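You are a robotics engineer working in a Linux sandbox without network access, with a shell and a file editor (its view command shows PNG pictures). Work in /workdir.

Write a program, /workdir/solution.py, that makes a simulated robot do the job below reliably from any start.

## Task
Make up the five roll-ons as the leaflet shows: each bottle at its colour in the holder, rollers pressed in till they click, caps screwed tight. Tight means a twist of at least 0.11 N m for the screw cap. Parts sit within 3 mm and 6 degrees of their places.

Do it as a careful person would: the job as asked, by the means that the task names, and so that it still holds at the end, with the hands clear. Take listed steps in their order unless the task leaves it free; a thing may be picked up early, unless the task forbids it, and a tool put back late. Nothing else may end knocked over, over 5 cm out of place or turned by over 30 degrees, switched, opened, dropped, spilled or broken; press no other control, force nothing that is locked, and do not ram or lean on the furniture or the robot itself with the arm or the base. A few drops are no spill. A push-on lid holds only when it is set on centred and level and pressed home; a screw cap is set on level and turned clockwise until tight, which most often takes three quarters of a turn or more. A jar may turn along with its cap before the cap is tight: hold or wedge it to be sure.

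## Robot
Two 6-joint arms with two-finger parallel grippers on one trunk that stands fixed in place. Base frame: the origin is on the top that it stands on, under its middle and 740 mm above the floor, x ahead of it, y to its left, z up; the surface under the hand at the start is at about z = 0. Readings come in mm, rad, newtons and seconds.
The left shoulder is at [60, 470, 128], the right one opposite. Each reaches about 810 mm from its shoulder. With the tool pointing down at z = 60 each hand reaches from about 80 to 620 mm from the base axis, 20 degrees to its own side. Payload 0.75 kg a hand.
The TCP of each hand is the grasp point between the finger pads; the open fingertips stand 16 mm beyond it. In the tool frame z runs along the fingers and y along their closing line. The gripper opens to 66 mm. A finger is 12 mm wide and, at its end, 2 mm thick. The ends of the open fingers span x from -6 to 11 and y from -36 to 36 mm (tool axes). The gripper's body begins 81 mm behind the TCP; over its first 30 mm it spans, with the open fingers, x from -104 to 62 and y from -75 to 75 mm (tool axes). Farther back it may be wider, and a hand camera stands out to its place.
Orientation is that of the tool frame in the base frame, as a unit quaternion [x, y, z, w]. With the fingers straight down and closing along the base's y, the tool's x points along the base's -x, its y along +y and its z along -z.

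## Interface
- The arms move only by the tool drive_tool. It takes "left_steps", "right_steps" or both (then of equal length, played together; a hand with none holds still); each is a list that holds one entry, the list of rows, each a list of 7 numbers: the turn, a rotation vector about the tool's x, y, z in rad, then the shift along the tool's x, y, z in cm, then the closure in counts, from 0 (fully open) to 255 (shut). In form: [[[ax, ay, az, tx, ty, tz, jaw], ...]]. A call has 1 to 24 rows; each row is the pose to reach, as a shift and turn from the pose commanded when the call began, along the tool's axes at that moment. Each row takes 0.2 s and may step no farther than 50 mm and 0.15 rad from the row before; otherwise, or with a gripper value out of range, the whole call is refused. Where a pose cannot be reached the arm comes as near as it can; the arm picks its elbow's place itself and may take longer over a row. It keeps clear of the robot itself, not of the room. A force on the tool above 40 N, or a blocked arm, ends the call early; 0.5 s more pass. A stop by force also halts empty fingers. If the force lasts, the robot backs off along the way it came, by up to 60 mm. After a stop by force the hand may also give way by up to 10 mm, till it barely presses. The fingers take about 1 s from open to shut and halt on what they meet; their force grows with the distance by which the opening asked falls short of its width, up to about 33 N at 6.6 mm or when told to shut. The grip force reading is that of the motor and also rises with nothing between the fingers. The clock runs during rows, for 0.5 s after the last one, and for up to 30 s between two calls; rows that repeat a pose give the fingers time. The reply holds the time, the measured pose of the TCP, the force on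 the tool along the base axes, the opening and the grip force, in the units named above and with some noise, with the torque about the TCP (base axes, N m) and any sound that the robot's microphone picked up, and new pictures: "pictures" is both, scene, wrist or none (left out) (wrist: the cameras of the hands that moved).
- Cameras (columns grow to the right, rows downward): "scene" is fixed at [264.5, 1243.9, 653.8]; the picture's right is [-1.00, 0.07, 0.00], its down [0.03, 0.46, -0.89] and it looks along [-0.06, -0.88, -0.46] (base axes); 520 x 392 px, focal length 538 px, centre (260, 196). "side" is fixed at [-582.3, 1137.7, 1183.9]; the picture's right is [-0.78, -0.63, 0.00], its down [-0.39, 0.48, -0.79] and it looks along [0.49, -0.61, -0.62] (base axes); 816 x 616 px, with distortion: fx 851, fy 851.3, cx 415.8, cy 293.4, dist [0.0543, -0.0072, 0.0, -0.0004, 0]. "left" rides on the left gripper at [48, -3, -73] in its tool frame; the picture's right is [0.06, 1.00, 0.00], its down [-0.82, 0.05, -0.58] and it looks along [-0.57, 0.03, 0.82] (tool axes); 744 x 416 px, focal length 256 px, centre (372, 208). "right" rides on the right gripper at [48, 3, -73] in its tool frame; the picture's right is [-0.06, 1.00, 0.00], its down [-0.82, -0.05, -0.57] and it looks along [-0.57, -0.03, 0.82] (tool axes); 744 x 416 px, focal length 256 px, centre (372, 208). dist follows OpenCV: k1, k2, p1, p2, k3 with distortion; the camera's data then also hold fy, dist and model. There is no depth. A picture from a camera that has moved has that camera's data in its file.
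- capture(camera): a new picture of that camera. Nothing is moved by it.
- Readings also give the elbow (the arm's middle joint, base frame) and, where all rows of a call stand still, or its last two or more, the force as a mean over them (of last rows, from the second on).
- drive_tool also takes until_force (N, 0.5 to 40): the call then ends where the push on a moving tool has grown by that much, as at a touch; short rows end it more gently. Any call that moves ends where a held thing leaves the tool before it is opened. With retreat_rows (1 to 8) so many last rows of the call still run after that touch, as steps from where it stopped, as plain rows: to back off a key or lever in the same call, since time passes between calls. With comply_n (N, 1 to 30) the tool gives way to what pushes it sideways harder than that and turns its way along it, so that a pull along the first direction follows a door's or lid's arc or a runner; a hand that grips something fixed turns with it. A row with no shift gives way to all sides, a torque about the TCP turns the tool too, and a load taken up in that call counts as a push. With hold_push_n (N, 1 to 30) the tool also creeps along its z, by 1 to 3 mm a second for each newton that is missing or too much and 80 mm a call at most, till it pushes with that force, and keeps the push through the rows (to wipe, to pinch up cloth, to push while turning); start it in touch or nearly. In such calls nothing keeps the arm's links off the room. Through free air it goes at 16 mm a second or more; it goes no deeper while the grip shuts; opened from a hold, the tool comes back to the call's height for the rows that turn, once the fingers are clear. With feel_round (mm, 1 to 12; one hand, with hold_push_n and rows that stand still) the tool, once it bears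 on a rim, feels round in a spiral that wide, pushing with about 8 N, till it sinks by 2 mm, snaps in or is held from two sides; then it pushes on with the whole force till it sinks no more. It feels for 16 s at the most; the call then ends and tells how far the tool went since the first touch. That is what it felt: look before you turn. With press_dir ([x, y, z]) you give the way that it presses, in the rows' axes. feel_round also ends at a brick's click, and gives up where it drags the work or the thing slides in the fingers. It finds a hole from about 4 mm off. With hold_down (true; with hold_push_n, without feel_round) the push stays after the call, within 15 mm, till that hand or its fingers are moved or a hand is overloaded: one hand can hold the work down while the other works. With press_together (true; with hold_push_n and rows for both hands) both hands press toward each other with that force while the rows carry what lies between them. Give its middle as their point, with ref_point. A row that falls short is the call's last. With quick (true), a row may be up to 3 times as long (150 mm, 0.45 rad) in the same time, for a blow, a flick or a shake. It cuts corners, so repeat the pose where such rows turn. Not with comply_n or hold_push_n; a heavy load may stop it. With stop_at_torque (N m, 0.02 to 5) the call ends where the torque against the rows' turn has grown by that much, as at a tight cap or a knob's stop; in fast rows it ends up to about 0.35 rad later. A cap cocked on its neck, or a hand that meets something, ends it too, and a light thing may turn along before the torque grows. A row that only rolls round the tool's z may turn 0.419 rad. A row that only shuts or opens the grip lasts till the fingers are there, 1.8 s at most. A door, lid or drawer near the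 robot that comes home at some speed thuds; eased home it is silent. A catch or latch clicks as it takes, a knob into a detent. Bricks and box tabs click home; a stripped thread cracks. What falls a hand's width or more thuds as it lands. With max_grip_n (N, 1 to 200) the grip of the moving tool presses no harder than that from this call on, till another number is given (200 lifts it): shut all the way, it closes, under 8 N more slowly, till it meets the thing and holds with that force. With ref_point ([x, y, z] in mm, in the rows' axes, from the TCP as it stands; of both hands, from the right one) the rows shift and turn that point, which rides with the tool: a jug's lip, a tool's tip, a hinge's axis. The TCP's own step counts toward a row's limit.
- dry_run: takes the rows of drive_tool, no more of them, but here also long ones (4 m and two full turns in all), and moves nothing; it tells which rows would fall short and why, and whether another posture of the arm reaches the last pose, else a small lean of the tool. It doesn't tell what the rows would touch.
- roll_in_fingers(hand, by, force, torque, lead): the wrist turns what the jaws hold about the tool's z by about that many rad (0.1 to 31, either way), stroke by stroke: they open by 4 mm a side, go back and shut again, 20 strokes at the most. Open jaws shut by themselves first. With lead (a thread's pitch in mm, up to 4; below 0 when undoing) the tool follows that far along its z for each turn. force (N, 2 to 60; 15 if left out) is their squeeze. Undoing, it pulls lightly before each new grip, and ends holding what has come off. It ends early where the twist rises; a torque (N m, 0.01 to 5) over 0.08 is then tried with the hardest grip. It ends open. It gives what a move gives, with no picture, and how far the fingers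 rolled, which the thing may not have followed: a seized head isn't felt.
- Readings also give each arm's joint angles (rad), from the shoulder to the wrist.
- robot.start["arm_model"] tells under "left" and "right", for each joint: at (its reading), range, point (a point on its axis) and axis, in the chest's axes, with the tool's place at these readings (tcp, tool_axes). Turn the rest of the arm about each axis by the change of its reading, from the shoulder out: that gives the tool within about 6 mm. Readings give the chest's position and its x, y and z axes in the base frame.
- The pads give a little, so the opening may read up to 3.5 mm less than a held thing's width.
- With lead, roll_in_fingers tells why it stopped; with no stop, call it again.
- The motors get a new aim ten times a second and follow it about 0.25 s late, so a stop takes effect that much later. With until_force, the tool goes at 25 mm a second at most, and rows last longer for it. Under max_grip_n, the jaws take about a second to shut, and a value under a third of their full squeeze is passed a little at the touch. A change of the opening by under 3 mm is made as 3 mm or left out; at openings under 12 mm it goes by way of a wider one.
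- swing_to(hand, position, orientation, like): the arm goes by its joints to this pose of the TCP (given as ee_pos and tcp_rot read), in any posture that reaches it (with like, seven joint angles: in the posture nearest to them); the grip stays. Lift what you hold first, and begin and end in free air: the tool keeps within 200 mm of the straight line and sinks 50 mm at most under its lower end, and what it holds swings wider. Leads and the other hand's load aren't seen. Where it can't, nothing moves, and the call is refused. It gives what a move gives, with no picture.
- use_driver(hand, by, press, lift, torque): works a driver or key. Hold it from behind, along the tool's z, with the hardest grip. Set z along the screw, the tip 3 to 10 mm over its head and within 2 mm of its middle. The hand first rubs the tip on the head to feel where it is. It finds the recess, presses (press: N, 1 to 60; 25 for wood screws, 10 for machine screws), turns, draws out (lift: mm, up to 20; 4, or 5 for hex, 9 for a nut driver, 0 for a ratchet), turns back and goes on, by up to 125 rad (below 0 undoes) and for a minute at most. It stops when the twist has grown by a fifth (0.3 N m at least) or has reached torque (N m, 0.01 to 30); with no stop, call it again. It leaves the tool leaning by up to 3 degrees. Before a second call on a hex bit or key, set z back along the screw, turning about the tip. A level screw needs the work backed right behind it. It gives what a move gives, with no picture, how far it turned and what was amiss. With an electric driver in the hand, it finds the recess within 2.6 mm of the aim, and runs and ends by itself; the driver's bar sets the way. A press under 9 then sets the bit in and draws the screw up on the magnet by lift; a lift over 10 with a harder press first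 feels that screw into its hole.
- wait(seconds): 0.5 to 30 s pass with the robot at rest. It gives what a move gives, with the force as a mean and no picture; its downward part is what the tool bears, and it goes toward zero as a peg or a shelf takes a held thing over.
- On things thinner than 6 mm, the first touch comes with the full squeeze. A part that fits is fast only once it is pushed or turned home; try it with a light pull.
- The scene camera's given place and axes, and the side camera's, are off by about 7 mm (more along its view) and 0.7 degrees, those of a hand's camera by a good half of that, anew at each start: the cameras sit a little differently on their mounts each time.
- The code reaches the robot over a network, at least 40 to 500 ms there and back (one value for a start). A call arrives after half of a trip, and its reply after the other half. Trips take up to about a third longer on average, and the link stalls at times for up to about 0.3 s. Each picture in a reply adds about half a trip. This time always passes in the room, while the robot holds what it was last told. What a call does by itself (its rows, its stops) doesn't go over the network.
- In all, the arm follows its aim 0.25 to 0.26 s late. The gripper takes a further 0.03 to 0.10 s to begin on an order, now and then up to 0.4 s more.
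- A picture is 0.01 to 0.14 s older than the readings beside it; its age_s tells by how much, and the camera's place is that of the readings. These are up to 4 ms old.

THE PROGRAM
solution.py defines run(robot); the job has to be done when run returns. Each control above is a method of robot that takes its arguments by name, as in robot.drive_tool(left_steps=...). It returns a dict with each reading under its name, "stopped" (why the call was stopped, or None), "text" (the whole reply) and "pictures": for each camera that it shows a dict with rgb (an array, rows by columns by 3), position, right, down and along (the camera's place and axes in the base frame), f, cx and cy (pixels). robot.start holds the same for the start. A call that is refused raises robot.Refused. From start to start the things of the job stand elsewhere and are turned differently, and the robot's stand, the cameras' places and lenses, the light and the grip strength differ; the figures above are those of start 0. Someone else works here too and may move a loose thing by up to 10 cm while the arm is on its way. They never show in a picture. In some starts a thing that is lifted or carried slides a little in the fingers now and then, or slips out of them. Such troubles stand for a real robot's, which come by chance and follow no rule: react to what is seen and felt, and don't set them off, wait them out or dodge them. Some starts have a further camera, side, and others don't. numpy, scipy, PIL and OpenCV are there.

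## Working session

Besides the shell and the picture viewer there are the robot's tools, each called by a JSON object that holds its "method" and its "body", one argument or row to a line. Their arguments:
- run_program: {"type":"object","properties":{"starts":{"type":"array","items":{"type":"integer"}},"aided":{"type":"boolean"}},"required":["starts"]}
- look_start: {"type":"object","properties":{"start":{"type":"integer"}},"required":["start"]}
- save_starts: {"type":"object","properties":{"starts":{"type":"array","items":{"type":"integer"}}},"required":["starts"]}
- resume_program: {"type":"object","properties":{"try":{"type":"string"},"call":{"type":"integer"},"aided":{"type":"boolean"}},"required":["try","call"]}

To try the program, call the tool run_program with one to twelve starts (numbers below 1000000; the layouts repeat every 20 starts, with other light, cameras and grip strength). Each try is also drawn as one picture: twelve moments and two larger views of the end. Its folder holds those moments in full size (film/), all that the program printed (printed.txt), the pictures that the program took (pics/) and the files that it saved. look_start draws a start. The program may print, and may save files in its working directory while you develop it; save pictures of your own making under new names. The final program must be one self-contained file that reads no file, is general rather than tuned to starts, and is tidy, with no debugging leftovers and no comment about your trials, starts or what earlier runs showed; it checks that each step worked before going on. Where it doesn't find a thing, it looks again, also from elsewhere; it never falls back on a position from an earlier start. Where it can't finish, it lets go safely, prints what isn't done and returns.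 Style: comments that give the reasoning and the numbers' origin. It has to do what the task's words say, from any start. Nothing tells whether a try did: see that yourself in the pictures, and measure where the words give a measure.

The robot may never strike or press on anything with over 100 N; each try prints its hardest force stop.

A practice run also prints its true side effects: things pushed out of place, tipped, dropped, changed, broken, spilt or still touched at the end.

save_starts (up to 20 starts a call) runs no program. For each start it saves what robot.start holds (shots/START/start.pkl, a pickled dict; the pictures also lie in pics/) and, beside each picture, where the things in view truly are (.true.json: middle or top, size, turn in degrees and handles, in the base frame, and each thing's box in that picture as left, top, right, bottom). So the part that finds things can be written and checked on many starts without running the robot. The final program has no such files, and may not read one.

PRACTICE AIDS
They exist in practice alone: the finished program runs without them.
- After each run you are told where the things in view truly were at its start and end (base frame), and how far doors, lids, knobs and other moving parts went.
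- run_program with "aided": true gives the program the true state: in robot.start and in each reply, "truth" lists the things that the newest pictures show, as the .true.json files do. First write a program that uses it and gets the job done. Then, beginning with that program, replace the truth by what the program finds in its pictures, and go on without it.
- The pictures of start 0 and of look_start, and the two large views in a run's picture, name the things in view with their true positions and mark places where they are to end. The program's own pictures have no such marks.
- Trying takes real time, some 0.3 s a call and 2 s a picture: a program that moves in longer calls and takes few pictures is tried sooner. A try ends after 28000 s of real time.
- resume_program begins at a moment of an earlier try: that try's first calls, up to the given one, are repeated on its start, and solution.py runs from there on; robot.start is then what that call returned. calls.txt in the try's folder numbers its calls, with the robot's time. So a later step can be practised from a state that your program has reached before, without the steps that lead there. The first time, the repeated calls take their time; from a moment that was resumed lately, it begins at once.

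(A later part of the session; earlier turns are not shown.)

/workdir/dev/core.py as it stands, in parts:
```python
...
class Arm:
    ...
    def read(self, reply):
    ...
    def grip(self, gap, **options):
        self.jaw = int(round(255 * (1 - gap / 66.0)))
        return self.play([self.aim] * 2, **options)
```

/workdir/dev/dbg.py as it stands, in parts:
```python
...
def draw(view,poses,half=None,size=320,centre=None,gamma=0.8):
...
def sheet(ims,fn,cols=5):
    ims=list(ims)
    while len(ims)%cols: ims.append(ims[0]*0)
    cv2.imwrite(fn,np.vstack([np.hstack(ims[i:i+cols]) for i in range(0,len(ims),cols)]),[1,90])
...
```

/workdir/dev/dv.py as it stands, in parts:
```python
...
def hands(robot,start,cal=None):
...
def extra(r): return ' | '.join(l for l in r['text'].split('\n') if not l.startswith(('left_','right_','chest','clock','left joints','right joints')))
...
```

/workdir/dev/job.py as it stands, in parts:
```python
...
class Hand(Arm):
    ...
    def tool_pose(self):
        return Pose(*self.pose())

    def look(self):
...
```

```bash
cd /workdir; cat dev/core.py dev/see.py
```

```text
import itertools

import cv2
import numpy as np
from scipy.spatial.transform import Rotation

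UP = np.array([0.0, 0.0, 1.0])
DOWN = np.diag([-1.0, 1.0, -1.0])

def rot(v):
    return cv2.Rodrigues(np.asarray(v, float))[0]

def rotvec(R):
    return Rotation.from_matrix(R).as_rotvec()

def unit(v):
    return v / np.linalg.norm(v, axis=-1, keepdims=True)

def upright(yaw, lean=0.0):
    return rot(UP * yaw) @ rot([0, lean, 0]) @ DOWN

def wrap(a, period=2 * np.pi):
    return (a + period / 2) % period - period / 2

def heading_of(R):
    return np.arctan2(-R[0, 1], R[1, 1])

def nearest_rotation(M):
    u, _, vt = np.linalg.svd(M)
    return u @ vt

MOUNT = {'left': (np.array([47.6, -3.0, -72.9]), rot([-0.4900, -0.4619, 1.4592])),
         'right': (np.array([47.8, 3.0, -73.2]), rot([-0.4690, -0.4978, 1.5740]))}
JOINTS = [0, 1, 3, 4, 5, 6]
WAIST_STOP = 1.315
SLACK = np.array([5, 8, 6, 2, 2, 3]) * 1e-3

class Arm:
    def __init__(self, robot, side):
        self.robot, self.side = robot, side
        model = robot.start['arm_model'][side]
        chest = np.array(robot.start['chest position'])
        chest = np.round(chest)
        self.at = np.array(model['at'])[JOINTS]
        self.points = np.array(model['point'])[JOINTS] + chest
        self.axes = unit(np.array(model['axis'])[JOINTS])
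        self.limits = np.array(model['range'])[JOINTS]
        self.limits += np.array([0.1, 0.05, 0.1, 0.1, 0.04, 0.05])[:, None] * [1, -1]
        self.limits[0, 1] = WAIST_STOP
        self.sign = 1 if side == 'left' else -1
        self.tool = np.array(model['tcp']) + chest, nearest_rotation(np.array(model['tool_axes']).T)
        self.shoulder = self.points[1]
        self.error = np.zeros(6)
        self.jaw = 0
        self.aim = self.at.copy()
        self.read(robot.start)

    def chain(self, q):
        R, t, points, axes = np.eye(3), np.zeros(3), [], []
        for point, axis, turn in zip(self.points, self.axes, q - self.at):
            points.append(R @ point + t)
            axes.append(R @ axis)
            step = rot(axis * turn)
            t = t + R @ (point - step @ point)
            R = R @ step
        p = R @ self.tool[0] + t
        axes = np.array(axes)
        return p, R @ self.tool[1], np.vstack([np.cross(axes, p - np.array(points)).T, axes.T])

    def fk(self, q):
        return self.chain(q)[:2]

    def ik(self, p, R, q):
        q = np.array(q, float)
        for _ in range(40):
            p1, R1, J = self.chain(q)
            miss = np.r_[p - p1, rotvec(R @ R1.T)]
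            if np.abs(miss[:3]).max() < 0.01 and np.abs(miss[3:]).max() < 1e-5:
                return q
            step = np.linalg.lstsq(J, miss, rcond=None)[0]
            q += step * min(1.0, 0.3 / np.abs(step).max())
        return None

    def read(self, reply):
        self.reply = reply
        q = np.array(reply[self.side + '_joint angles'])[JOINTS]
        exact = self.ik(np.array(reply[self.side + '_ee_pos']),
                        Rotation.from_quat(reply[self.side + '_tcp_rot']).as_matrix(), q)
        self.q = q if exact is None else exact
        self.aim = self.q + np.clip(self.aim - self.q, -SLACK, SLACK)
        self.gap = reply[self.side + '_finger_gap']
        self.force = np.array(reply[self.side + '_wrist_force'])
        return reply

    def pose(self):
        return self.fk(self.q + self.error)

    def solve(self, p, R):
        """Motor angles for a true pose, or None."""
        out = np.array(p[:2]) - self.shoulder[:2]
        seed = np.array([np.arctan2(out[1], out[0]) * self.axes[0, 2], 0.3, 1.2, 0, 1.6, 0])
        seed[5] = rotvec(self.fk(seed)[1].T @ R)[2] * np.sign(self.axes[5] @ self.tool[1][:, 2])
        q = self.ik(np.asarray(p, float), R, seed)
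        if q is None:
            return None
        q = wrap(q - self.error)
        return q if np.all((q > self.limits[:, 0]) & (q < self.limits[:, 1])) else None

    def rows(self, aims):
        p0, R0 = self.fk(self.aim)
        rows = []
        for aim in aims:
            p, R = self.fk(aim)
            rows.append([*map(float, rotvec(R0.T @ R)), *map(float, R0.T @ (p - p0) / 10), self.jaw])
        return rows

    def play(self, aims, **options):
        reply = self.robot.drive_tool(**{self.side + '_steps': [self.rows(aims)]}, **options)
        self.aim = aims[-1]
        return self.read(reply)

    def line(self, goal, step):
        (p0, R0), (p1, R1) = self.fk(self.q + self.error), self.fk(goal + self.error)
        about = self.sign * (goal[5] - self.q[5] - goal[0] + self.q[0])
        spin = about + wrap(heading_of(R1) - heading_of(R0) - about)
        rest = rotvec(rot(-UP * spin) @ R1 @ R0.T)
        count = int(np.ceil(max(np.linalg.norm(p1 - p0) / step, (abs(spin) + np.linalg.norm(rest)) / 0.12, 1e-6)))
        path = []
        for t in np.arange(1, count + 1) / count:
            q = self.q + t * (goal - self.q)
            exact = self.ik(p0 + t * (p1 - p0), rot(UP * spin * t) @ rot(rest * t) @ R0, q + self.error)
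            path.append(q if exact is None else np.clip(exact - self.error, *self.limits.T))
        return path

    def go(self, goal, step=30.0, **options):
        """Straight to these motor angles, each joint led by its friction band."""
        path = self.line(goal, step)
        before, lead, aims = self.q, self.aim - self.q, []
        for q in path:
            moving = np.abs(q - before) > 0.0008 / len(path)
            lead = np.where(moving, np.sign(q - before) * SLACK, lead)
            last = aims[-1] if aims else self.aim
            (pa, Ra), (pb, Rb) = self.fk(last), self.fk(q + lead)
            parts = int(max(np.linalg.norm(pb - pa) / 45, np.linalg.norm(rotvec(Rb @ Ra.T)) / 0.14)) + 1
            aims += list(np.linspace(last, q + lead, parts + 1)[1:])
            before = q
        while len(aims) > 20:
            self.play(aims[:20], **{k: v for k, v in options.items() if k != 'pictures'})
            aims = aims[20:]
            if self.reply['stopped']:
                return self.reply
        return self.play(aims, **options)

    def move(self, p, R, step=30.0, within=None, **options):
        goal = self.solve(p, R)
        if goal is None:
            raise ValueError('out of reach %s' % (p,))
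        self.go(goal, step, **options)
        for _ in range(6 if within else 0):
            miss = self.pose()[0] - p
            if np.linalg.norm(miss * [1, 1, 0.5]) < within or self.reply['stopped']:
                break
            self.go(goal, step, **options)
        return self.reply

    def grip(self, gap, **options):
        self.jaw = int(round(255 * (1 - gap / 66.0)))
        return self.play([self.aim] * 2, **options)
from core import *

COLOURS = ['red', 'yellow', 'green', 'blue', 'purple']
PITCH, POCKET_Y, POCKET, HOLDER_TOP, FLOOR = 58.0, 5.85, 34.7, 32.0, 8.0
PATCH_Y = -24.6

class Pose:
    def __init__(self, p, R=np.eye(3)):
        self.p, self.R = np.array(p, float), R
    def __call__(self, points):
        return np.asarray(points) @ self.R.T + self.p
    def __mul__(self, other):
        return Pose(self(other.p), self.R @ other.R)
    def inverse(self):
        return Pose(-self.p @ self.R, self.R.T)
    def nudged(self, d):
        return Pose(self.p + d[:3], rot(d[3:]) @ self.R)
    def minus(self, other):
        return np.r_[self.p - other.p, rotvec(self.R @ other.R.T)]
    @property
    def yaw(self):
        return np.arctan2(self.R[1, 0], self.R[0, 0])

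def colour_of(rgb):
    h, s, v = np.moveaxis(cv2.cvtColor(np.float32(rgb) / 255, cv2.COLOR_RGB2HSV), -1, 0)
    bands = [(s > 0.55) & ((h < 16) | (h > 345)), (s > 0.62) & (h > 28) & (h < 60),
             (s > 0.35) & (h > 80) & (h < 150), (s > 0.35) & (h > 190) & (h < 240),
             (s > 0.25) & (h > 255) & (h < 325)]
    return np.select([band & (v > 0.08) for band in bands], range(5), -1)

class View:
    def __init__(self, picture, camera):
        self.rgb = picture['rgb']
        self.image = cv2.GaussianBlur(np.float32(picture['rgb']), (0, 0), 0.7)
        self.f, self.centre = picture['f'], np.array([picture['cx'], picture['cy']]) - 0.5
        self.camera = camera
        self.free = np.ones(self.image.shape[:2], np.uint8)
        self.free[:3] = self.free[-3:] = self.free[:, :3] = self.free[:, -3:] = 0

    def project(self, points):
        c = (points - self.camera.p) @ self.camera.R
        return c[..., :2] / np.maximum(c[..., 2:], 5.0) * self.f + self.centre

    def on_plane(self, uv, z):
        rays = np.c_[(np.atleast_2d(uv) - self.centre) / self.f, np.ones(len(np.atleast_2d(uv)))] @ self.camera.R.T
        return self.camera.p + rays * (z - self.camera.p[2]) / np.minimum(rays[:, 2:], -0.05)

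    def sample(self, uv, image=None):
        uv = np.float32(uv)
        return cv2.remap(self.image if image is None else image, uv[..., 0], uv[..., 1], cv2.INTER_LINEAR)

    def sees(self, uv):
        return self.sample(uv.reshape(-1, 1, 2), self.free).reshape(uv.shape[:-1]) > 0

    def hide(self, points):
        hull = np.int32(cv2.convexHull(np.float32(self.project(points))))
        cv2.fillPoly(self.free, [hull], 0)
        cv2.polylines(self.free, [hull], True, 0, 5)

def ring(radius, z, count=40):
    a = np.arange(count) * 2 * np.pi / count
    return np.c_[radius * np.cos(a), radius * np.sin(a), np.full(count, z)]

def square(half, corner, z):
    round_part = ring(corner, z, 20) @ rot(UP * np.pi / 20).T
    return round_part + np.sign(round_part) * [half - corner, half - corner, 0]

def normals(view, pose, points, along):
    t = unit(view.project(pose(points + 0.01 * along)) - view.project(pose(points)) + 1e-9)
    return np.c_[-t[:, 1], t[:, 0]]

def silhouette(view, pose, parts, spacing=3.0):
    hulls = [np.float32(view.project(pose(part))) for part in parts]
    order = [cv2.convexHull(uv, returnPoints=False)[:, 0] for uv in hulls]
    found = []
    for k, part in enumerate(parts):
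        loop = np.r_[order[k], order[k][0]]
        side = np.diff(hulls[k][loop], axis=0)
        run = np.r_[0, np.cumsum(np.linalg.norm(side, axis=1))]
        at = np.linspace(0, run[-1], int(np.clip(run[-1] / spacing, 24, 150)), endpoint=False)
        i = np.searchsorted(run, at, 'right') - 1
        share = ((at - run[i]) / (run[i + 1] - run[i]))[:, None]
        points = part[loop[i]] * (1 - share) + part[loop[i + 1]] * share
        keep = np.ones(len(points), bool)
        for other in range(len(parts)):
            if other != k:
                keep &= [cv2.pointPolygonTest(hulls[other][order[other]], (float(u), float(v)), True) < -1
                         for u, v in view.project(pose(points))]
        found.append((points[keep], unit(side[i][keep]) [:, ::-1] * [1, -1]))
    return np.vstack([f[0] for f in found]), np.vstack([f[1] for f in found])

def circle(view, pose, radius, z):
    points = ring(radius, z)
    return points, normals(view, pose, points, np.cross(UP, points))

def find_edges(view, uv, normal, width, gate):
    steps = np.arange(-width - 3, width + 3.01, 0.5)
    line = uv[:, None] + steps[None, :, None] * normal[:, None]
    side = normal[:, None, ::-1] * [1, -1]
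    profile = (view.sample(line) + view.sample(line + side) + view.sample(line - side)) / 3
    strength = np.linalg.norm(profile[:, 7:-5] - profile[:, 5:-7], axis=2)
    peak = np.zeros_like(strength, bool)
    peak[:, 1:-1] = (strength[:, 1:-1] >= strength[:, :-2]) & (strength[:, 1:-1] > strength[:, 2:])
    ok = peak & gate(profile[:, :-12], profile[:, 12:]) & view.sees(line[:, 6:-6]) & (strength > 3)
    steps = steps[6:-6]
    best = np.argmax(ok * np.sqrt(strength) / (1 + (steps / (1.5 * width)) ** 2), axis=1)
    row, i = np.arange(len(uv)), np.clip(best, 1, len(steps) - 2)
    a, b, c = strength[row, i - 1], strength[row, i], strength[row, i + 1]
    return steps[i] + 0.25 * (a - c) / np.minimum(a - 2 * b + c, -1e-6), ok[row, best], b

def fit(view, edges, prior, sigma, widths=(5, 3, 2, 2), start=None):
    """edges(view, pose) -> list of (points, normals, gate, bias)"""
    pose, weight = start or prior, np.diag(1 / np.square(sigma))
    for width in widths:
        points, normal, target, found, seen, strong = [], [], [], [], [], []
        for pts, nrm, gate, bias in edges(view, pose):
            if not len(pts):
                continue
            uv = view.project(pose(pts))
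            shift, ok, strength = find_edges(view, uv + bias * nrm, nrm, width, gate)
            points.append(pts); normal.append(nrm); found.append(ok); seen.append(view.sees(uv)); strong.append(strength)
            target.append(np.sum(uv * nrm, axis=1) + shift)
        if not points:
            pose.support, pose.count = 0.0, 0
            return pose
        points, normal, target, found, seen, strong = map(np.concatenate, (points, normal, target, found, seen, strong))
        for _ in range(3):
            def miss(p):
                return np.sum(view.project(p(points)) * normal, axis=1) - target
            r = miss(pose)
            J = np.array([(miss(pose.nudged(d * 1e-4)) - r) / 1e-4 for d in np.eye(6)]).T
            w = found * strong / (strong + 6) / (1 + (r / (0.3 * width)) ** 2) ** 1.5
            info = J.T @ (J * w[:, None])
            pose = pose.nudged(-np.linalg.solve(info + weight, J.T @ (w * r) + weight @ pose.minus(prior)))
    good = found & seen & (np.abs(miss(pose)) < 1.0)
    pose.info, pose.count, pose.support = info, int(good.sum()), good.sum() / max(seen.sum(), 1)
    pose.debug = points, normal, -miss(pose), good, seen
    return pose

def anything(inside, outside):
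    return np.ones(inside.shape[:-1], bool)

def rectangle(view, pose, x, y, z, w, h, counts):
    points, along = [], []
    for nx, ny in ((1, 0), (-1, 0), (0, 1), (0, -1)):
        length, count = (h, counts[0]) if nx else (w, counts[1])
        for t in np.linspace(-1, 1, count) * (length / 2 - 2):
            points.append([x + nx * w / 2 - ny * t, y + ny * h / 2 + nx * t, z])
            along.append([-ny, nx, 0])
    points = np.array(points)
    return points, normals(view, pose, points, np.array(along))

def patch_edges(view, pose):
    return [(*rectangle(view, pose, (k - 2) * PITCH, PATCH_Y, HOLDER_TOP + 0.45, 32, 15, (6, 12)),
             lambda i, o, k=k: (colour_of(i) == k) & (colour_of(o) < 0) & (o.max(-1) > 40), 0.0) for k in range(5)]

def holder_edges(view, pose):
    def plain(i, o):
        return (colour_of(i) < 0) & (colour_of(o) < 0) & (np.minimum(i.max(-1), o.max(-1)) > 38)
    return (patch_edges(view, pose) + [(*rectangle(view, pose, 0, 0, HOLDER_TOP, 296, 76, (16, 50)), plain, 0.0)]
            + [(*rectangle(view, pose, (k - 2) * PITCH, POCKET_Y, HOLDER_TOP, POCKET, POCKET, (8, 8)), plain, -0.55)
               for k in range(5)])

FINGER = np.array([[[8.66, 3.11, 13.6], [14.67, 15.75, -16.0]],
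                   [[5.5, 0.0, 16.3], [0.0, 0.08, 15.6]],
                   [[-2.78, 0.37, 12.6], [-18.57, 4.68, -31.6]]])

def finger_edges(gap):
    def edges(view, pose):
        found = []
        for sign in (1, -1):
            for (a, b), count, turn in zip(FINGER, (16, 6, 16), (-1, 1, 1)):
                points = (np.linspace(a, b, count) + [0, gap / 2, 0]) * [1, sign, 1]
                along = (b - a) * [1, sign, 1] * sign * turn
                found.append((points, normals(view, pose, points, along),
                              lambda i, o: (i.mean(-1) < 0.5 * o.mean(-1)) & (i.mean(-1) < 65) & (o.mean(-1) > 45), 0.0))
        return found
    return edges

def finger_bodies(gap):
    tip = np.array([[8.2, 0, 16.5], [8.2, 2.2, 16.5], [-1.6, 0, 16], [17.5, 21.5, -29], [-25, 6.5, -50], [-25, 40, -50], [17.5, 8, -29]])
    root = np.array([[17.5, 8, -29], [22, 30, -36], [20, 80, -30], [-25, 6.5, -50], [-25, 80, -50], [25, 10, -60], [25, 80, -60], [0, 8, -75]])
    return [(part + [0, gap / 2, 0]) * [1, sign, 1] for part in (tip, root) for sign in (1, -1)]

def blobs(mask, least=40):
    mask = cv2.morphologyEx(np.uint8(mask), cv2.MORPH_OPEN, np.ones((3, 3)))
    return [c[:, 0].astype(float) for c in cv2.findContours(mask, cv2.RETR_EXTERNAL, cv2.CHAIN_APPROX_NONE)[0]
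            if cv2.contourArea(c) >= least]

def spot_holder(view):
    colours, marks = colour_of(view.image), []
    for k in range(5):
        for contour in blobs(colours == k):
            flat = np.float32(view.on_plane(contour, HOLDER_TOP)[:, :2])
            middle, (a, b), angle = cv2.minAreaRect(flat)
            if a < b:
                a, b, angle = b, a, angle + 90
            if 24 < a < 42 and 10 < b < 21 and cv2.contourArea(flat) > 0.75 * a * b:
                marks.append((k, np.array(middle), np.radians(angle)))
    best = []
    for k, middle, angle in marks:
        for k2, middle2, _ in marks:
            if k2 > k:
                step = (middle2 - middle) / (k2 - k)
                if 48 < np.linalg.norm(step) < 70 and abs(np.sin(angle - np.arctan2(step[1], step[0]))) < 0.3:
                    best = max(best, [m for m in marks if np.linalg.norm(middle + (m[0] - k) * step - m[1]) < 9], key=len)
    if len(best) < 2:
        return None
    step, middle = np.polyfit([m[0] - 2 for m in best], [m[1] for m in best], 1)
    R = rot(UP * np.arctan2(step[1], step[0]))
    middle = view.camera.p + (np.r_[middle, HOLDER_TOP] - view.camera.p) * PITCH / np.linalg.norm(step)
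    pose = Pose(middle - R @ [0, PATCH_Y, HOLDER_TOP], R)
    pose.marks = len(best)
    return pose
```

```bash
cd /workdir; cat dev/job.py dev/dv.py dev/rec.py dev/dbg.py dev/show.py
```

```text
from see import *

class Trouble(Exception):
    pass

LEANS = -np.arange(0, 0.56, 0.03)
QUARTERS = np.pi / 2 * np.array([1, 0, 2, 3])
ALL_ROUND = np.pi / 2 + np.pi / 12 * np.array(sorted(range(-11, 13), key=abs))

class Kind:
    def __init__(self, name, width, solids, rim, hold, mouth, seat, play, yaws):
        self.name, self.width, self.solids, self.rim, self.hold = name, width, solids, rim, hold
        self.mouth, self.seat, self.play, self.yaws = mouth, seat, play, yaws
        self.height = max(solid[:, 2].max() for solid in solids)

    def grasp(self, foot, yaw, lean):
        R = upright(yaw, lean)
        return Pose(foot + UP * self.hold - R[:, 2] * 10, R)

    def edges(self, view, pose):
        return [(*silhouette(view, pose, self.solids), anything, 0.0), (*circle(view, pose, *self.rim), anything, 0.0)]

BOTTLE = Kind('bottle', 32.0, [np.vstack([square(16, 5, 1), square(16, 5, 54), ring(10.5, 58)]),
                               np.vstack([ring(10.5, 58), ring(10.5, 72)])], (8.0, 72.0), 38.0, 24.0, 0.0, 8.0, QUARTERS)
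ROLLER = Kind('roller', 19.0, [np.vstack([ring(9.5, 9), ring(9.5, 19.2), ring(7.3, 22.5)]),
                               np.vstack([ring(6.4 * np.cos(a), 20.6 + 6.4 * np.sin(a)) for a in (0.3, 0.6, 0.9, 1.2, 1.5)])],
              (7.3, 22.5), 17.0, 72.0, 63.0, 7.0, ALL_ROUND)
CAP = Kind('cap', 28.8, [np.vstack([ring(14.4, 0), ring(14.4, 32.7), ring(13.3, 34.6)])], (13.3, 34.6), 18.0, 90.0, 60.0, 7.0, ALL_ROUND)
KINDS = BOTTLE, ROLLER, CAP

def stack(count):
    """The solids of the first parts of a roll-on, in the bottle's frame."""
    return [solid + UP * kind.seat for kind in KINDS[:count] for solid in kind.solids]

def stack_edges(count):
    def edges(view, pose):
        points, normal = silhouette(view, pose, stack(count))
        shown = points[:, 2] > BOTTLE.mouth + 4
        kind = KINDS[count - 1]
        found = [(points[shown], normal[shown], anything, 0.0), (*circle(view, pose, kind.rim[0], kind.rim[1] + kind.seat), anything, 0.0)]
        if kind is not BOTTLE:
            points, normal = silhouette(view, pose, [solid + UP * kind.seat for solid in kind.solids])
            found.append((points, normal, anything, 0.0))
        return found
    return edges

def spot_bottles(view, colour, foot):
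    def edges(view, pose):
        return [(*silhouette(view, pose, BOTTLE.solids), lambda i, o: (colour_of(i) == colour) & (colour_of(o) != colour), 0.0)]
    found = []
    for contour in blobs((colour_of(view.image) == colour) & (view.free > 0), 150):
        moments = cv2.moments(cv2.convexHull(np.float32(contour)))
        p = view.on_plane(np.array([moments['m10'], moments['m01']]) / moments['m00'], foot + 42)[0]
        size = moments['m00'] * (((p - view.camera.p) @ view.camera.R[:, 2]) / view.f) ** 2
        if 500 < size < 5000:
            tries = [fit(view, edges, Pose([p[0], p[1], foot], rot(UP * yaw)), [8, 8, 1, 0.003, 0.003, 0.3], (12, 8, 5, 3, 2))
                     for yaw in np.arange(4) * np.pi / 8]
            best = max(tries, key=lambda pose: pose.count)
            found.append(fit(view, BOTTLE.edges, best, [3, 3, 1, 0.003, 0.003, 0.1], (3, 2)))
    return found

def spot_rings(view, radius, z, count=8):
    """Middles of circles of this radius at height z."""
    scale = max(0.5, (view.camera.p[2] - z) / 300)
    grid = np.arange(-260, 261) * scale
    middle = view.on_plane(view.centre - [0, 90], z)[0]
    xs, ys = np.meshgrid(middle[0] + grid, middle[1] + grid)
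    uv = view.project(np.dstack([xs, ys, np.full(xs.shape, z)]))
    flat, free = view.sample(uv), cv2.erode(view.sample(uv, view.free), np.ones((3, 3)))
    gx, gy = cv2.Sobel(flat, -1, 1, 0) / 8, cv2.Sobel(flat, -1, 0, 1) / 8
    norm = free / (np.sum(gx * gx + gy * gy, axis=2) + 9.0)
    reach = int(radius / scale) + 3
    kx, ky = np.meshgrid(*[np.arange(-reach, reach + 1)] * 2)
    band = np.exp(-0.5 * ((np.hypot(kx, ky) - radius / scale) / 0.9) ** 2)
    band, angle = band / band.sum(), np.arctan2(ky, kx)
    score = (cv2.filter2D(np.sum(gx * gx - gy * gy, axis=2) * norm, -1, band * np.cos(2 * angle))
             + cv2.filter2D(np.sum(2 * gx * gy, axis=2) * norm, -1, band * np.sin(2 * angle)))
    peaks = np.argwhere((score == cv2.dilate(score, np.ones((2 * reach + 1,) * 2))) & (score > 0.2))
    peaks = sorted(peaks, key=lambda ij: -score[tuple(ij)])[:count]
    return [(np.array([xs[i, j], ys[i, j]]), score[i, j]) for i, j in peaks]

def see_holder(view, guess, tilt=0.003, height=1.0):
    level = Pose([*guess.p[:2], 0], rot(UP * guess.yaw))
    sigma = [20, 20, height, tilt, tilt, 0.1]
    pose = fit(view, patch_edges, level, sigma, (10, 6, 3), guess)
    if pose.count < 30:
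        pose = fit(view, holder_edges, level, [3, 3, height, tilt, tilt, 0.01], (5, 3), guess)
    return fit(view, holder_edges, level, sigma, (2.5, 2, 2), pose)

class Hand(Arm):
    def __init__(self, robot, side):
        super().__init__(robot, side)
        self.mount = Pose(*MOUNT[side])
        self.held = None

    def tool_pose(self):
        return Pose(*self.pose())

    def look(self):
        picture = self.robot.capture(camera=self.side)['pictures'][self.side]
        told = Pose(picture['position'], nearest_rotation(np.array([picture['right'], picture['down'], picture['along']]).T))
        told = told * Pose(*MOUNT[self.side]).inverse()
        q = self.ik(told.p, told.R, self.q)
        view = View(picture, None)
        view.q = self.q if q is None else q
        view.tool = Pose(*self.fk(view.q + self.error))
        view.camera = view.tool * self.mount
        for body in finger_bodies(self.gap):
            view.hide(view.tool(body))
        return view

    def find_mount(self, view):
        own = View({'rgb': view.rgb, 'f': view.f, 'cx': view.centre[0] + 0.5, 'cy': view.centre[1] + 0.5}, Pose(*MOUNT[self.side]))
        hand = fit(own, finger_edges(self.gap), Pose([0, 0, 0]), [5, 5, 5, 0.006, 0.006, 0.006], (30, 20, 10, 5, 3, 2))
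        if hand.support > 0.5:
            self.mount = hand.inverse() * own.camera
        return hand

    def reaches(self, p, R, spare=6.0):
        out = np.r_[unit(p[:2] - self.shoulder[:2]), 0]
        return self.solve(p + spare * (out - self.sign * np.cross(UP, out)), R) is not None

    def eased(self, p, R):
        """R, tipped by as little as it takes to reach p."""
        out = np.r_[unit(p[:2] - self.shoulder[:2]), 0]
        for lean in np.arange(0, 0.61, 0.03):
            for axis in (np.cross(out, UP), -self.sign * out, unit(np.cross(out, UP) - self.sign * out)):
                if self.reaches(p, rot(axis * lean) @ R, 2.0):
                    return rot(axis * lean) @ R
        raise Trouble('out of reach')

    def attitude(self, kind, foot, yaws, leans=LEANS, rise=15.0):
        """The least lean, and the first heading, at which the hand can hold a part that stands at foot."""
        for lean in leans:
            for yaw in yaws:
                tool = kind.grasp(foot, yaw, lean)
                roll = self.solve(tool.p, tool.R)
                if roll is not None and abs(roll[5]) < 2.7 and all(self.reaches(tool.p + UP * up, tool.R) for up in (0, rise)):
                    return yaw, lean
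        return None

    def travel(self, tool, height=175.0):
        here = self.tool_pose()
        if np.linalg.norm((tool.p - here.p)[:2]) > 15 or np.linalg.norm(rotvec(tool.R @ here.R.T)) > 0.5:
            for end in (here, tool):
                if end.p[2] < height - 10:
                    above = np.r_[end.p[:2], height]
                    self.move(above, self.eased(above, end.R))
        self.move(tool.p, self.eased(tool.p, tool.R))

    def park(self):
        self.travel(Pose([250, self.sign * 330, 200], upright(-self.sign * np.pi / 2)))

def raised(pose, by):
    return Pose(pose.p + UP * by, pose.R)

class Job:
    def __init__(self, robot):
        self.robot = robot
        self.left, self.right = self.hands = Hand(robot, 'left'), Hand(robot, 'right')
        self.holder = None
        self.done = [0] * 5

    def pocket(self, k):
        return self.holder * Pose([(k - 2) * PITCH, POCKET_Y, FLOOR])

    def calibrate(self, sights):
        x = np.r_[self.left.error, self.right.error, self.holder.p[:2], self.holder.yaw]
        sigma = np.r_[np.tile([0.02, 0.015, 0.02, 0.05, 0.05, 0.05], 2), 1e3, 1e3, 1e3]
        def misses(x):
            holder, errors = Pose([x[12], x[13], 0], rot(UP * x[14])), {self.left: x[:6], self.right: x[6:12]}
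            return np.concatenate([weight @ (Pose(*hand.fk(q + errors[hand])) * seen).minus(holder)
                                   for hand, q, seen, weight in sights] + [x / sigma])
        for _ in range(4):
            r = misses(x)
            J = np.array([(misses(x + d * 1e-5) - r) / 1e-5 for d in np.eye(15)]).T
            x -= np.linalg.lstsq(J, r, rcond=None)[0]
        self.left.error, self.right.error, self.holder = x[:6], x[6:12], Pose([x[12], x[13], 0], rot(UP * x[14]))
        return np.linalg.norm(misses(x)[:-15].reshape(-1, 6), axis=1)

    def sight(self, hand, view):
        self.hide_parts(view)
        guess = spot_holder(view)
        pose = guess and see_holder(view, guess, tilt=0.1, height=20)
        if pose is None or pose.count < 120:
            return []
        spread = np.linalg.inv(pose.info + 1e-6 * np.eye(6)) + np.diag(np.square([0.7, 0.7, 0.5, 0.004, 0.004, 0.004]))
        self.holder = self.holder or pose
        return [(hand, view.q, view.tool.inverse() * pose, np.linalg.cholesky(np.linalg.inv(spread)).T)]

    def hide_parts(self, view, but=None):
        for k, count in enumerate(self.done):
            if k != but:
                for solid in stack(count):
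                    view.hide(self.pocket(k)(np.maximum(solid, [-99, -99, BOTTLE.mouth])))

    def viewpoint(self, hand, yaw, view):
        marks = self.holder([[(k - 2) * PITCH, PATCH_Y + dy, HOLDER_TOP] for k in range(5) for dy in (0, 45)])
        trial, best = View({'rgb': view.rgb, 'f': view.f, 'cx': 372, 'cy': 208}, Pose([0, 0, 0]) * hand.mount), (4, None)
        for body in finger_bodies(hand.gap):
            trial.hide(body)
        for along, back, lean in itertools.product((-60, 0, 60), range(0, 201, 50), (-0.2, 0, 0.3)):
            p = self.holder([along, 0, 140])
            p[:2] += back * unit(hand.shoulder[:2] - p[:2])
            tool = Pose(p, upright(yaw, lean))
            score = trial.sees(trial.project(tool.inverse()(marks))).sum() - 0.01 * back - 0.005 * abs(along) - abs(lean)
            if score > best[0] and np.hypot(*p[:2]) > 170 and hand.reaches(tool.p, tool.R):
                best = score, tool
        return best[1]

    def survey(self):
        sights = []
        self.right.park()
        for hand in self.hands:
            s = hand.sign
            for x, y, z, yaw, lean in ((260, 150, 220, 1, 0.5), (260, 40, 190, -1, 0), (260, 40, 190, 1, 0.5),
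                                       (260, 280, 220, 1, 0.5), (200, 100, 200, -1, 0)):
                hand.move([x, s * y, z], upright(s * yaw * np.pi / 2, lean))
                view = hand.look()
                hand.find_mount(view)
                view.camera = view.tool * hand.mount
                sights += self.sight(hand, view)
                if sights:
                    break
            else:
                raise Trouble('holder not found')
            self.calibrate(sights)
            for yaw in s * np.array([0.9, -0.2, -1.3, -2.4]):
                tool = self.viewpoint(hand, yaw, view)
                if tool:
                    hand.move(tool.p, tool.R)
                    sights += self.sight(hand, hand.look())
                    res = self.calibrate(sights)
            hand.park()
        return res
"""dev helpers for resumed runs"""
import sys,pickle,os
from rec import Rec,load
from job import *
from dbg import *
np.set_printoptions(precision=1,suppress=True,linewidth=200)
def up(t,z): return Pose(t.p+UP*z,t.R)
def hands(robot,start,cal=None):
    if 'arm_model' not in robot.start:
        robot.start['arm_model']=pickle.load(open(f'/workdir/shots/{start%20}/start.pkl','rb'))['arm_model']
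    robot=Rec(robot); H=[Hand(robot,'left'),Hand(robot,'right')]
    for h in H: h.aim=h.q.copy(); h.jaw=int(255*(1-h.gap/66))
    if cal and os.path.exists(cal):
        for h,c in zip(H,pickle.load(open(cal,'rb'))): h.error,h.mount,h.holder=c[0][:6],c[1],c[2]
    elif cal:
        for h in H: h.jaw=0; h.park()
        for h in H: print(h.survey()); h.park()
        pickle.dump([(h.error,h.mount,h.holder) for h in H],open(cal,'wb'))
    return robot,H[0],H[1]
def extra(r): return ' | '.join(l for l in r['text'].split('\n') if not l.startswith(('left_','right_','chest','clock','left joints','right joints')))
class Replay:
    def __init__(s,start): s.start=start
    def capture(s,camera): return s.next
def views(run,cal):
    """calibrated views of all captures of a run"""
    from rec import unpack
    L=load(run); r=Replay(L[0][2]); H={s:Hand(r,s) for s in('left','right')}
    for h,c in zip(H.values(),pickle.load(open(cal,'rb')) if isinstance(cal,str) else cal): h.error,h.mount,h.holder=c[0][:6],c[1],c[2]
    n=0; out=[]
    for name,k,rep in L[1:]:
        if name in('note','refused'): continue
        n+=1
        if name=='capture':
            c=k['camera']; r.next={'pictures':{c:unpack(rep['pictures'][c])}}
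            v=H[c].look(); v.n=n; v.hand=H[c]; v.gap=H[c].gap; v.truth=rep.get('truth'); out.append(v)
        elif name!='dry_run':
            for h in H.values(): h.read(rep)
    return out
def ortho(v,p,half=25,z0=-5,z1=45,s=9):
    """picture laid on the upright plane through p that faces the camera"""
    d=unit((p-v.camera.p)*[1,1,0]); side=np.cross(d,UP)
    a,z=np.meshgrid(np.arange(-half*s,half*s)/s,z1-np.arange((z1-z0)*s)/s)
    uv=np.float32(v.project(p+a[...,None]*side+z[...,None]*UP))
    im=cv2.remap(v.rgb[:,:,::-1].copy(),uv[...,0],uv[...,1],cv2.INTER_CUBIC)
    return (255*(im/255)**0.75).astype(np.uint8)
"""dev: records every call and reply"""
import pickle,cv2,numpy as np,copy,time
def pack(r):
    r=dict(r)
    if 'pictures' in r:
        r['pictures']={c:{**p,'rgb':cv2.imencode('.png',p['rgb'])[1]} for c,p in r['pictures'].items()}
    return r
def unpack(p):
    p=dict(p)
    if p['rgb'].ndim<3: p['rgb']=cv2.imdecode(p['rgb'],1)
    return p
class Rec:
    def __init__(s,robot):
        s._r=robot; s.start=robot.start; s.Refused=robot.Refused; s.f=open('log.pkl','wb'); s.n=0
        pickle.dump(('start',{},pack(robot.start)),s.f)
    def note(s,*a): pickle.dump(('note',a,None),s.f); s.f.flush()
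    def __getattr__(s,name):
        fn=getattr(s._r,name)
        def call(**k):
            try: r=fn(**k)
            except s.Refused as e:
                pickle.dump(('refused',dict(k,name=name),str(e)),s.f); s.f.flush(); raise
            s.n+=1
            pickle.dump((name,k,pack(r)),s.f); s.f.flush()
            return r
        return call
def load(run):
    import glob
    if not run.endswith('.pkl'): run=glob.glob(f'/workdir/runs/{run}*')[0]+'/log.pkl'
    L=[]
    with open(run,'rb') as f:
        while True:
            try: L.append(pickle.load(f))
            except (EOFError,pickle.UnpicklingError): return L
from see import *
def draw(view,poses,half=None,size=320,centre=None,gamma=0.8):
    pts=np.vstack([view.project(p(p.debug[0])) for p in poses]) if poses else None
    c=centre if centre is not None else (pts.min(0)+pts.max(0))/2
    half=half or (pts.max(0)-pts.min(0)).max()*0.62; z=size/2/half
    im=cv2.warpAffine(view.rgb[:,:,::-1]//1,np.array([[z,0,size/2-z*c[0]],[0,z,size/2-z*c[1]]]),(size,size),flags=cv2.INTER_CUBIC)
    im=(255*(im/255)**gamma).astype(np.uint8)
    for p in poses:
        P,n,r,good,seen=p.debug
        for u,g,s in zip(view.project(p(P)),good,seen):
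            cv2.circle(im,tuple(np.int32(((u-c)*z+size/2)*8)),8,(0,255,0) if g else (0,0,255) if s else (255,128,0),-1,cv2.LINE_AA,3)
    return im
def sheet(ims,fn,cols=5):
    ims=list(ims)
    while len(ims)%cols: ims.append(ims[0]*0)
    cv2.imwrite(fn,np.vstack([np.hstack(ims[i:i+cols]) for i in range(0,len(ims),cols)]),[1,90])
def label(im,t):
    for i,l in enumerate(t.split('\n')): cv2.putText(im,l,(3,13+14*i),0,0.42,(0,0,0),3); cv2.putText(im,l,(3,13+14*i),0,0.42,(0,255,255),1)
    return im
import sys,numpy as np
from rec import load
np.set_printoptions(precision=2,suppress=True,linewidth=220)
run,a,b=sys.argv[1],int(sys.argv[2]),int(sys.argv[3])
n=0
for name,k,r in load(run):
    if name=='note':
        if a<=n<=b: print('   #',*k)
        continue
    if name=='refused':
        if a<=n<=b: print('REFUSED',k['name'],r)
        continue
    if name!='start': n+=1
    if not a<=n<=b or name=='start': continue
    if name=='capture': print(n,'cap',k['camera']); continue
    side=k.get('hand') or ('left' if 'left_steps' in k else 'right')
    o={x:y for x,y in k.items() if 'steps' not in x and x!='hand'}
    rows=k.get(side+'_steps',[[]])[0]
    if name=='dry_run': print(n,name,r.get('text')); continue
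    print(n,side[0],name[:5],len(rows),np.round(rows[-1],2) if rows else '',o or '','->',np.array(r[side+'_ee_pos']),'F',np.array(r[side+'_wrist_force']),'Mz',r[side+'_moment'][2],'gap',r[side+'_finger_gap'],r['stopped'] or '', r.get('sound',''))
    if len(sys.argv)>4:
        print('     ',' | '.join(l for l in r['text'].split('\n') if not l.startswith(('left_','right_','chest','clock','left joints','right joints'))), np.array(r[side+'_joint angles']))
```

{"method": "resume_program", "body": {
  "try": "015_start0",
  "call": 306,
  "aided": true
}}

```text
start 0: the program ran to its end; ended at 422 s after 22 calls; force stops 0; side effects: roll cap1 is still touched; picture: runs/017_start0/film.png
truly, at the start (base frame, mm): capping holder middle [218.0, 138.0, 16.0], turned -29.0 degrees; red scent bottle middle [330.0, 418.0, 40.0], turned -74.0 degrees; yellow scent bottle middle [312.0, 480.0, 40.0], turned -74.0 degrees; green scent bottle middle [278.0, 370.0, 40.0], turned -74.0 degrees; blue scent bottle middle [348.0, 357.0, 40.0], turned -74.0 degrees; purple scent bottle middle [260.0, 431.0, 40.0], turned -74.0 degrees; ball roller middle [256.0, -82.0, 24.0], turned -96.0 degrees; screw cap middle [318.0, -89.0, 21.0], turned -96.0 degrees; ball roller middle [251.0, -130.0, 24.0], turned -96.0 degrees; screw cap middle [313.0, -136.0, 21.0], turned -96.0 degrees; ball roller middle [246.0, -178.0, 24.0], turned -96.0 degrees; screw cap middle [308.0, -184.0, 21.0], turned -96.0 degrees; ball roller middle [242.0, -226.0, 24.0], turned -96.0 degrees; screw cap middle [303.0, -232.0, 21.0], turned -96.0 degrees; ball roller middle [237.0, -273.0, 24.0], turned -96.0 degrees; screw cap middle [298.0, -280.0, 21.0], turned -96.0 degrees
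truly, at the end (base frame, mm): capping holder middle [218.0, 138.0, 16.0], turned -29.0 degrees; red scent bottle middle [119.0, 198.0, 44.0], turned 151.0 degrees; yellow scent bottle middle [169.0, 171.0, 44.0], turned 61.0 degrees; green scent bottle middle [220.0, 143.0, 44.0], turned 59.0 degrees; blue scent bottle middle [271.0, 116.0, 44.0], turned 60.0 degrees; purple scent bottle middle [323.0, 88.0, 44.0], turned 59.0 degrees; ball roller middle [256.0, -82.0, 24.0], turned -96.0 degrees; screw cap middle [318.0, -89.0, 21.0], turned -96.0 degrees; ball roller middle [220.0, 143.0, 85.0], turned 53.0 degrees; screw cap middle [220.0, 143.0, 90.0], turned 127.0 degrees; ball roller middle [246.0, -178.0, 24.0], turned -96.0 degrees; screw cap middle [308.0, -184.0, 21.0], turned -96.0 degrees; ball roller middle [242.0, -226.0, 24.0], turned -96.0 degrees; screw cap middle [303.0, -232.0, 21.0], turned -96.0 degrees; ball roller middle [237.0, -273.0, 24.0], turned -96.0 degrees; screw cap middle [298.0, -280.0, 21.0], turned -96.0 degrees
held [-0.1  0.1 30.4] 0.9438202247191011 bottle [211.9 137.4   8.2] 0.8974358974358975 miss [-3.5  3.2 36.7]
held [-0.2  0.  30.6] 0.9550561797752809 bottle [211.7 137.3   8.1] 0.6944444444444444 miss [-0.4 -0.2  1.7]
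n 5
10 [ -1.2   0.1 -10.1] [-0.5  0.6  1. ] 
18 [ -0.3  -0.9 -20.4] [-0.3 -1.3  1.3] 
22 [  0.   -0.7 -21.8] [ 1.1 -2.   0.4] 
26 [  0.8   0.5 -26.9] [ 0.9 -1.1  5. ] 
30 [  0.8   0.5 -27. ] [1.2 1.5 8.9] 
n 11
0 [  0.8   0.4 -27.1] 1.7 [ 1.9 -0.7  6.8] [0.06, -0.03, 0.06] None 
1 [  0.3   0.9 -27.4] 1.2 [ 1.4 -1.7  5.2] [0.07, -0.02, 0.06] None 
2 [  0.2   0.7 -27.6] 0.7 [0.9 0.4 4.5] [-0.2, -0.13, 0.04] None 
3 [  0.    0.6 -27.8] 0.2 [ 0.2 -0.6  6.3] [-0.1, 0.11, 0.11] None 
4 [ -0.1   0.1 -27.9] -0.3 [ 1.6  0.5 10.8] [0.14, 0.15, 0.11] None 
5 [ -0.2   0.2 -28.1] -0.8 [ 1.7  0.5 10.7] [0.12, 0.17, 0.12] None 
6 [ -0.3   0.1 -28.3] -1.3 [ 1.5 -0.8 11.7] [0.17, 0.14, 0.09] None 
7 [ -0.6   0.6 -28.6] -1.8 [ 1.1  1.  12.9] [0.24, 0.18, 0.1] None 
8 [ -0.6   0.7 -28.7] -2.3 [-0.9  1.3  7.5] [0.01, 0.15, 0.13] None 
9 [ -0.5   0.7 -28.9] -2.8 [0.4 0.7 7.8] [0.06, 0.06, 0.14] None
```

```bash
cd /workdir; ls runs/017_start0 runs/017_start0/film; cat runs/017_start0/calls.txt | tail -30; cd dev; python show.py 017 1 30 v | cut -c1-330
```

```text
runs/017_start0:
b.jpg
calls.txt
film
film.png
log.pkl
pics
printed.txt
solution.py

runs/017_start0/film:
00_353s.png
01_353s.png
02_372s.png
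03_372s.png
04_372s.png
05_394s.png
06_394s.png
07_415s.png
08_415s.png
09_415s.png
10_422s.png
11_422s.png
299 384.0 s capture
300 385.6 s drive_tool
301 385.8 s capture
302 387.3 s drive_tool
303 389.0 s drive_tool
304 393.6 s drive_tool
305 394.9 s drive_tool
306 395.8 s drive_tool
307 396.6 s drive_tool
308 396.8 s capture
309 398.1 s drive_tool
310 399.0 s drive_tool
311 399.1 s capture
312 400.6 s drive_tool
313 401.9 s drive_tool
314 402.7 s drive_tool
315 403.8 s drive_tool
316 404.8 s drive_tool
317 405.0 s capture
318 407.1 s drive_tool
319 408.8 s drive_tool
320 410.4 s drive_tool
321 412.1 s drive_tool
322 413.7 s drive_tool
323 415.4 s drive_tool
324 417.1 s drive_tool
325 418.7 s drive_tool
326 420.3 s drive_tool
327 422.0 s drive_tool
328 422.1 s capture
1 l drive 1 [  0.     0.01   0.    -0.12  -0.14  -1.36 255.  ]  -> [219.6 141.7 163.3] F [-0.2  0.9 -2.1] Mz 0.06 gap 27.6  
       [ 1.14  0.04  0.    1.75 -0.04  1.35  2.18]
2 cap left
3 l drive 3 [ -0.    -0.02   0.02   0.49   0.23   4.24 255.  ]  -> [220.8 137.6 130.6] F [0.9 0.2 1.4] Mz -0.01 gap 27.6  
       [ 1.15  0.07  0.    1.81 -0.05  1.24  2.18]
4 l drive 1 [  0.    -0.01  -0.    -0.13   0.04   0.06 255.  ]  -> [221.7 138.1 129.3] F [ 0.4 -0.9  1.7] Mz -0.07 gap 27.6  
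       [ 1.15  0.07  0.    1.82 -0.06  1.24  2.19]
5 cap left
6 l drive 4 [ -0.01   0.     0.01   0.15   0.12   0.98 255.  ]  -> [219.9 138.2 120.1] F [-0.5  0.6  1. ] Mz 0.01 gap 27.6  
       [ 1.15  0.09  0.    1.83 -0.06  1.22  2.2 ]
7 l drive 3 [  0.     0.01  -0.    -0.17  -0.15   0.93 255.  ]  -> [220.6 137.3 109.8] F [-0.3 -1.3  1.3] Mz -0.01 gap 27.6  
       [ 1.15  0.1   0.    1.85 -0.06  1.18  2.19]
8 l drive 1 [  0.01   0.01  -0.01  -0.06  -0.03  -0.19 255.  ]  -> [220.9 137.5 108.4] F [ 1.1 -2.   0.4] Mz -0.04 gap 27.6  
       [ 1.15  0.1   0.    1.86 -0.06  1.18  2.19]
9 l drive 2 [ -0.01  -0.01  -0.    -0.05   0.11   1.   255.  ]  -> [221.6 138.7 103.4] F [ 0.9 -1.1  5. ] Mz -0.05 gap 27.6  
       [ 1.15  0.1   0.    1.87 -0.06  1.16  2.19]
10 l drive 2 [ -0.     0.     0.01   0.34   0.29   0.41 255.  ]  -> [221.6 138.7 103.3] F [1.2 1.5 8.9] Mz 0.01 gap 27.6  
       [ 1.15  0.1   0.    1.87 -0.06  1.15  2.19]
11 cap left
12 l drive 5 [  0.    0.    0.5   0.    0.    0.  255. ] {'hold_push_n': 5, 'stop_at_torque': 0.2} -> [221.6 138.6 103.2] F [ 1.9 -0.7  6.8] Mz 0.06 gap 27.6  
       [ 1.15  0.1   0.    1.87 -0.06  1.15  1.7 ]
13 l drive 5 [  0.    0.    0.5   0.    0.    0.  255. ] {'hold_push_n': 5, 'stop_at_torque': 0.2} -> [221.1 139.1 102.9] F [ 1.4 -1.7  5.2] Mz 0.06 gap 27.6  
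       [ 1.15  0.1   0.    1.87 -0.06  1.15  1.2 ]
14 l drive 5 [  0.    0.    0.5   0.    0.    0.  255. ] {'hold_push_n': 5, 'stop_at_torque': 0.2} -> [221.  138.9 102.7] F [0.9 0.4 4.5] Mz 0.04 gap 27.6  
       [ 1.15  0.1   0.    1.87 -0.06  1.15  0.7 ]
15 l drive 5 [  0.    0.    0.5   0.    0.    0.  255. ] {'hold_push_n': 5, 'stop_at_torque': 0.2} -> [220.8 138.8 102.5] F [ 0.2 -0.6  6.3] Mz 0.11 gap 27.6  
       [ 1.15  0.1   0.    1.87 -0.06  1.15  0.2 ]
16 l drive 5 [  0.    0.    0.5   0.    0.    0.  255. ] {'hold_push_n': 5, 'stop_at_torque': 0.2} -> [220.7 138.2 102.4] F [ 1.6  0.5 10.8] Mz 0.11 gap 27.6  
       [ 1.15  0.1   0.    1.87 -0.06  1.15 -0.3 ]
17 l drive 5 [  0.    0.    0.5   0.    0.    0.  255. ] {'hold_push_n': 5, 'stop_at_torque': 0.2} -> [220.6 138.3 102.2] F [ 1.7  0.5 10.7] Mz 0.12 gap 27.6  
       [ 1.15  0.1   0.    1.87 -0.06  1.15 -0.8 ]
18 l drive 5 [  0.    0.    0.5   0.    0.    0.  255. ] {'hold_push_n': 5, 'stop_at_torque': 0.2} -> [220.5 138.3 102. ] F [ 1.5 -0.8 11.7] Mz 0.09 gap 27.6  
       [ 1.15  0.1   0.    1.88 -0.06  1.15 -1.3 ]
19 l drive 5 [  0.    0.    0.5   0.    0.    0.  255. ] {'hold_push_n': 5, 'stop_at_torque': 0.2} -> [220.2 138.7 101.7] F [ 1.1  1.  12.9] Mz 0.1 gap 27.6  
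       [ 1.15  0.1   0.    1.88 -0.06  1.15 -1.8 ]
20 l drive 5 [  0.    0.    0.5   0.    0.    0.  255. ] {'hold_push_n': 5, 'stop_at_torque': 0.2} -> [220.2 138.8 101.6] F [-0.9  1.3  7.5] Mz 0.13 gap 27.6  
       [ 1.15  0.1   0.    1.88 -0.06  1.15 -2.29]
21 l drive 5 [  0.    0.    0.5   0.    0.    0.  255. ] {'hold_push_n': 5, 'stop_at_torque': 0.2} -> [220.3 138.8 101.4] F [0.4 0.7 7.8] Mz 0.14 gap 27.6  
       [ 1.15  0.1   0.    1.88 -0.06  1.15 -2.8 ]
22 cap left
```

View /workdir/runs/017_start0/b.jpg

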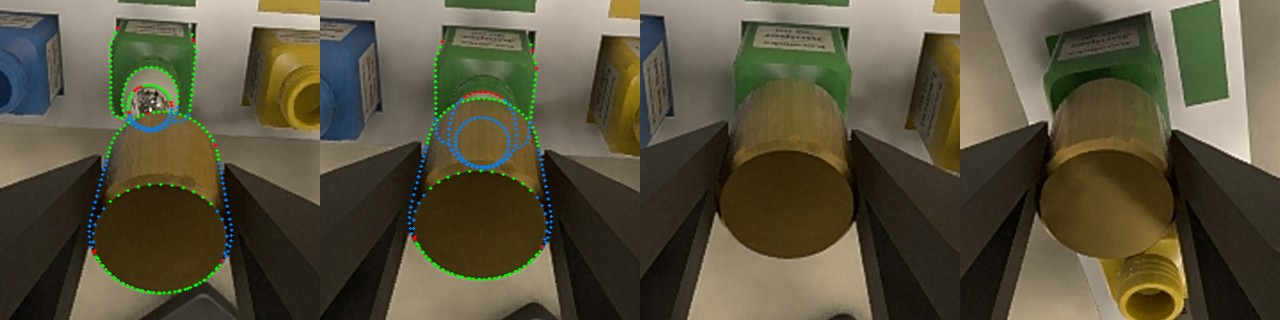

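```bash
cd /workdir
cat > solution.py <<'E'
import sys
sys.path.insert(0,'/workdir/dev')
from dv import *
def run(robot):
    robot,L,R=hands(robot,0,'/workdir/dev/cal0.pkl'); ims=[]
    h=L; h.jaw=255; z0=h.tool_pose().p[2]
    for rep in range(3):
        h.grip(40)
        r=h.read(robot.drive_tool(left_steps=[[[0,0,-0.4*(j+1),0,0,0,h.jaw] for j in range(8)]]))
        print('back',round(h.tool_pose().p[2]-z0,2),round(h.q[5],2),h.force,r['left_moment'])
        r=h.read(robot.drive_tool(left_steps=[[[0,0,0,0,0,0,255]]]))
        print('shut',round(h.tool_pose().p[2]-z0,2),round(h.q[5],2),h.force,r['left_moment'],h.gap)
        for i in range(12):
            r=h.read(robot.drive_tool(left_steps=[[[0,0,0.05*(j+1),0,0,0,255] for j in range(5)]],hold_push_n=3,stop_at_torque=0.15))
            print(i,round(h.tool_pose().p[2]-z0,2),round(h.q[5],2),h.force,r['left_moment'],r['stopped'],extra(r))
            if r['stopped'] or abs(r['left_moment'][2])>0.35: break
        else: continue
        break
    v=h.look(); ims.append(draw(v,[],half=90,centre=np.array([372,180])))
    sheet(ims,'b.jpg',1)
E
```

```text
(no output)
```

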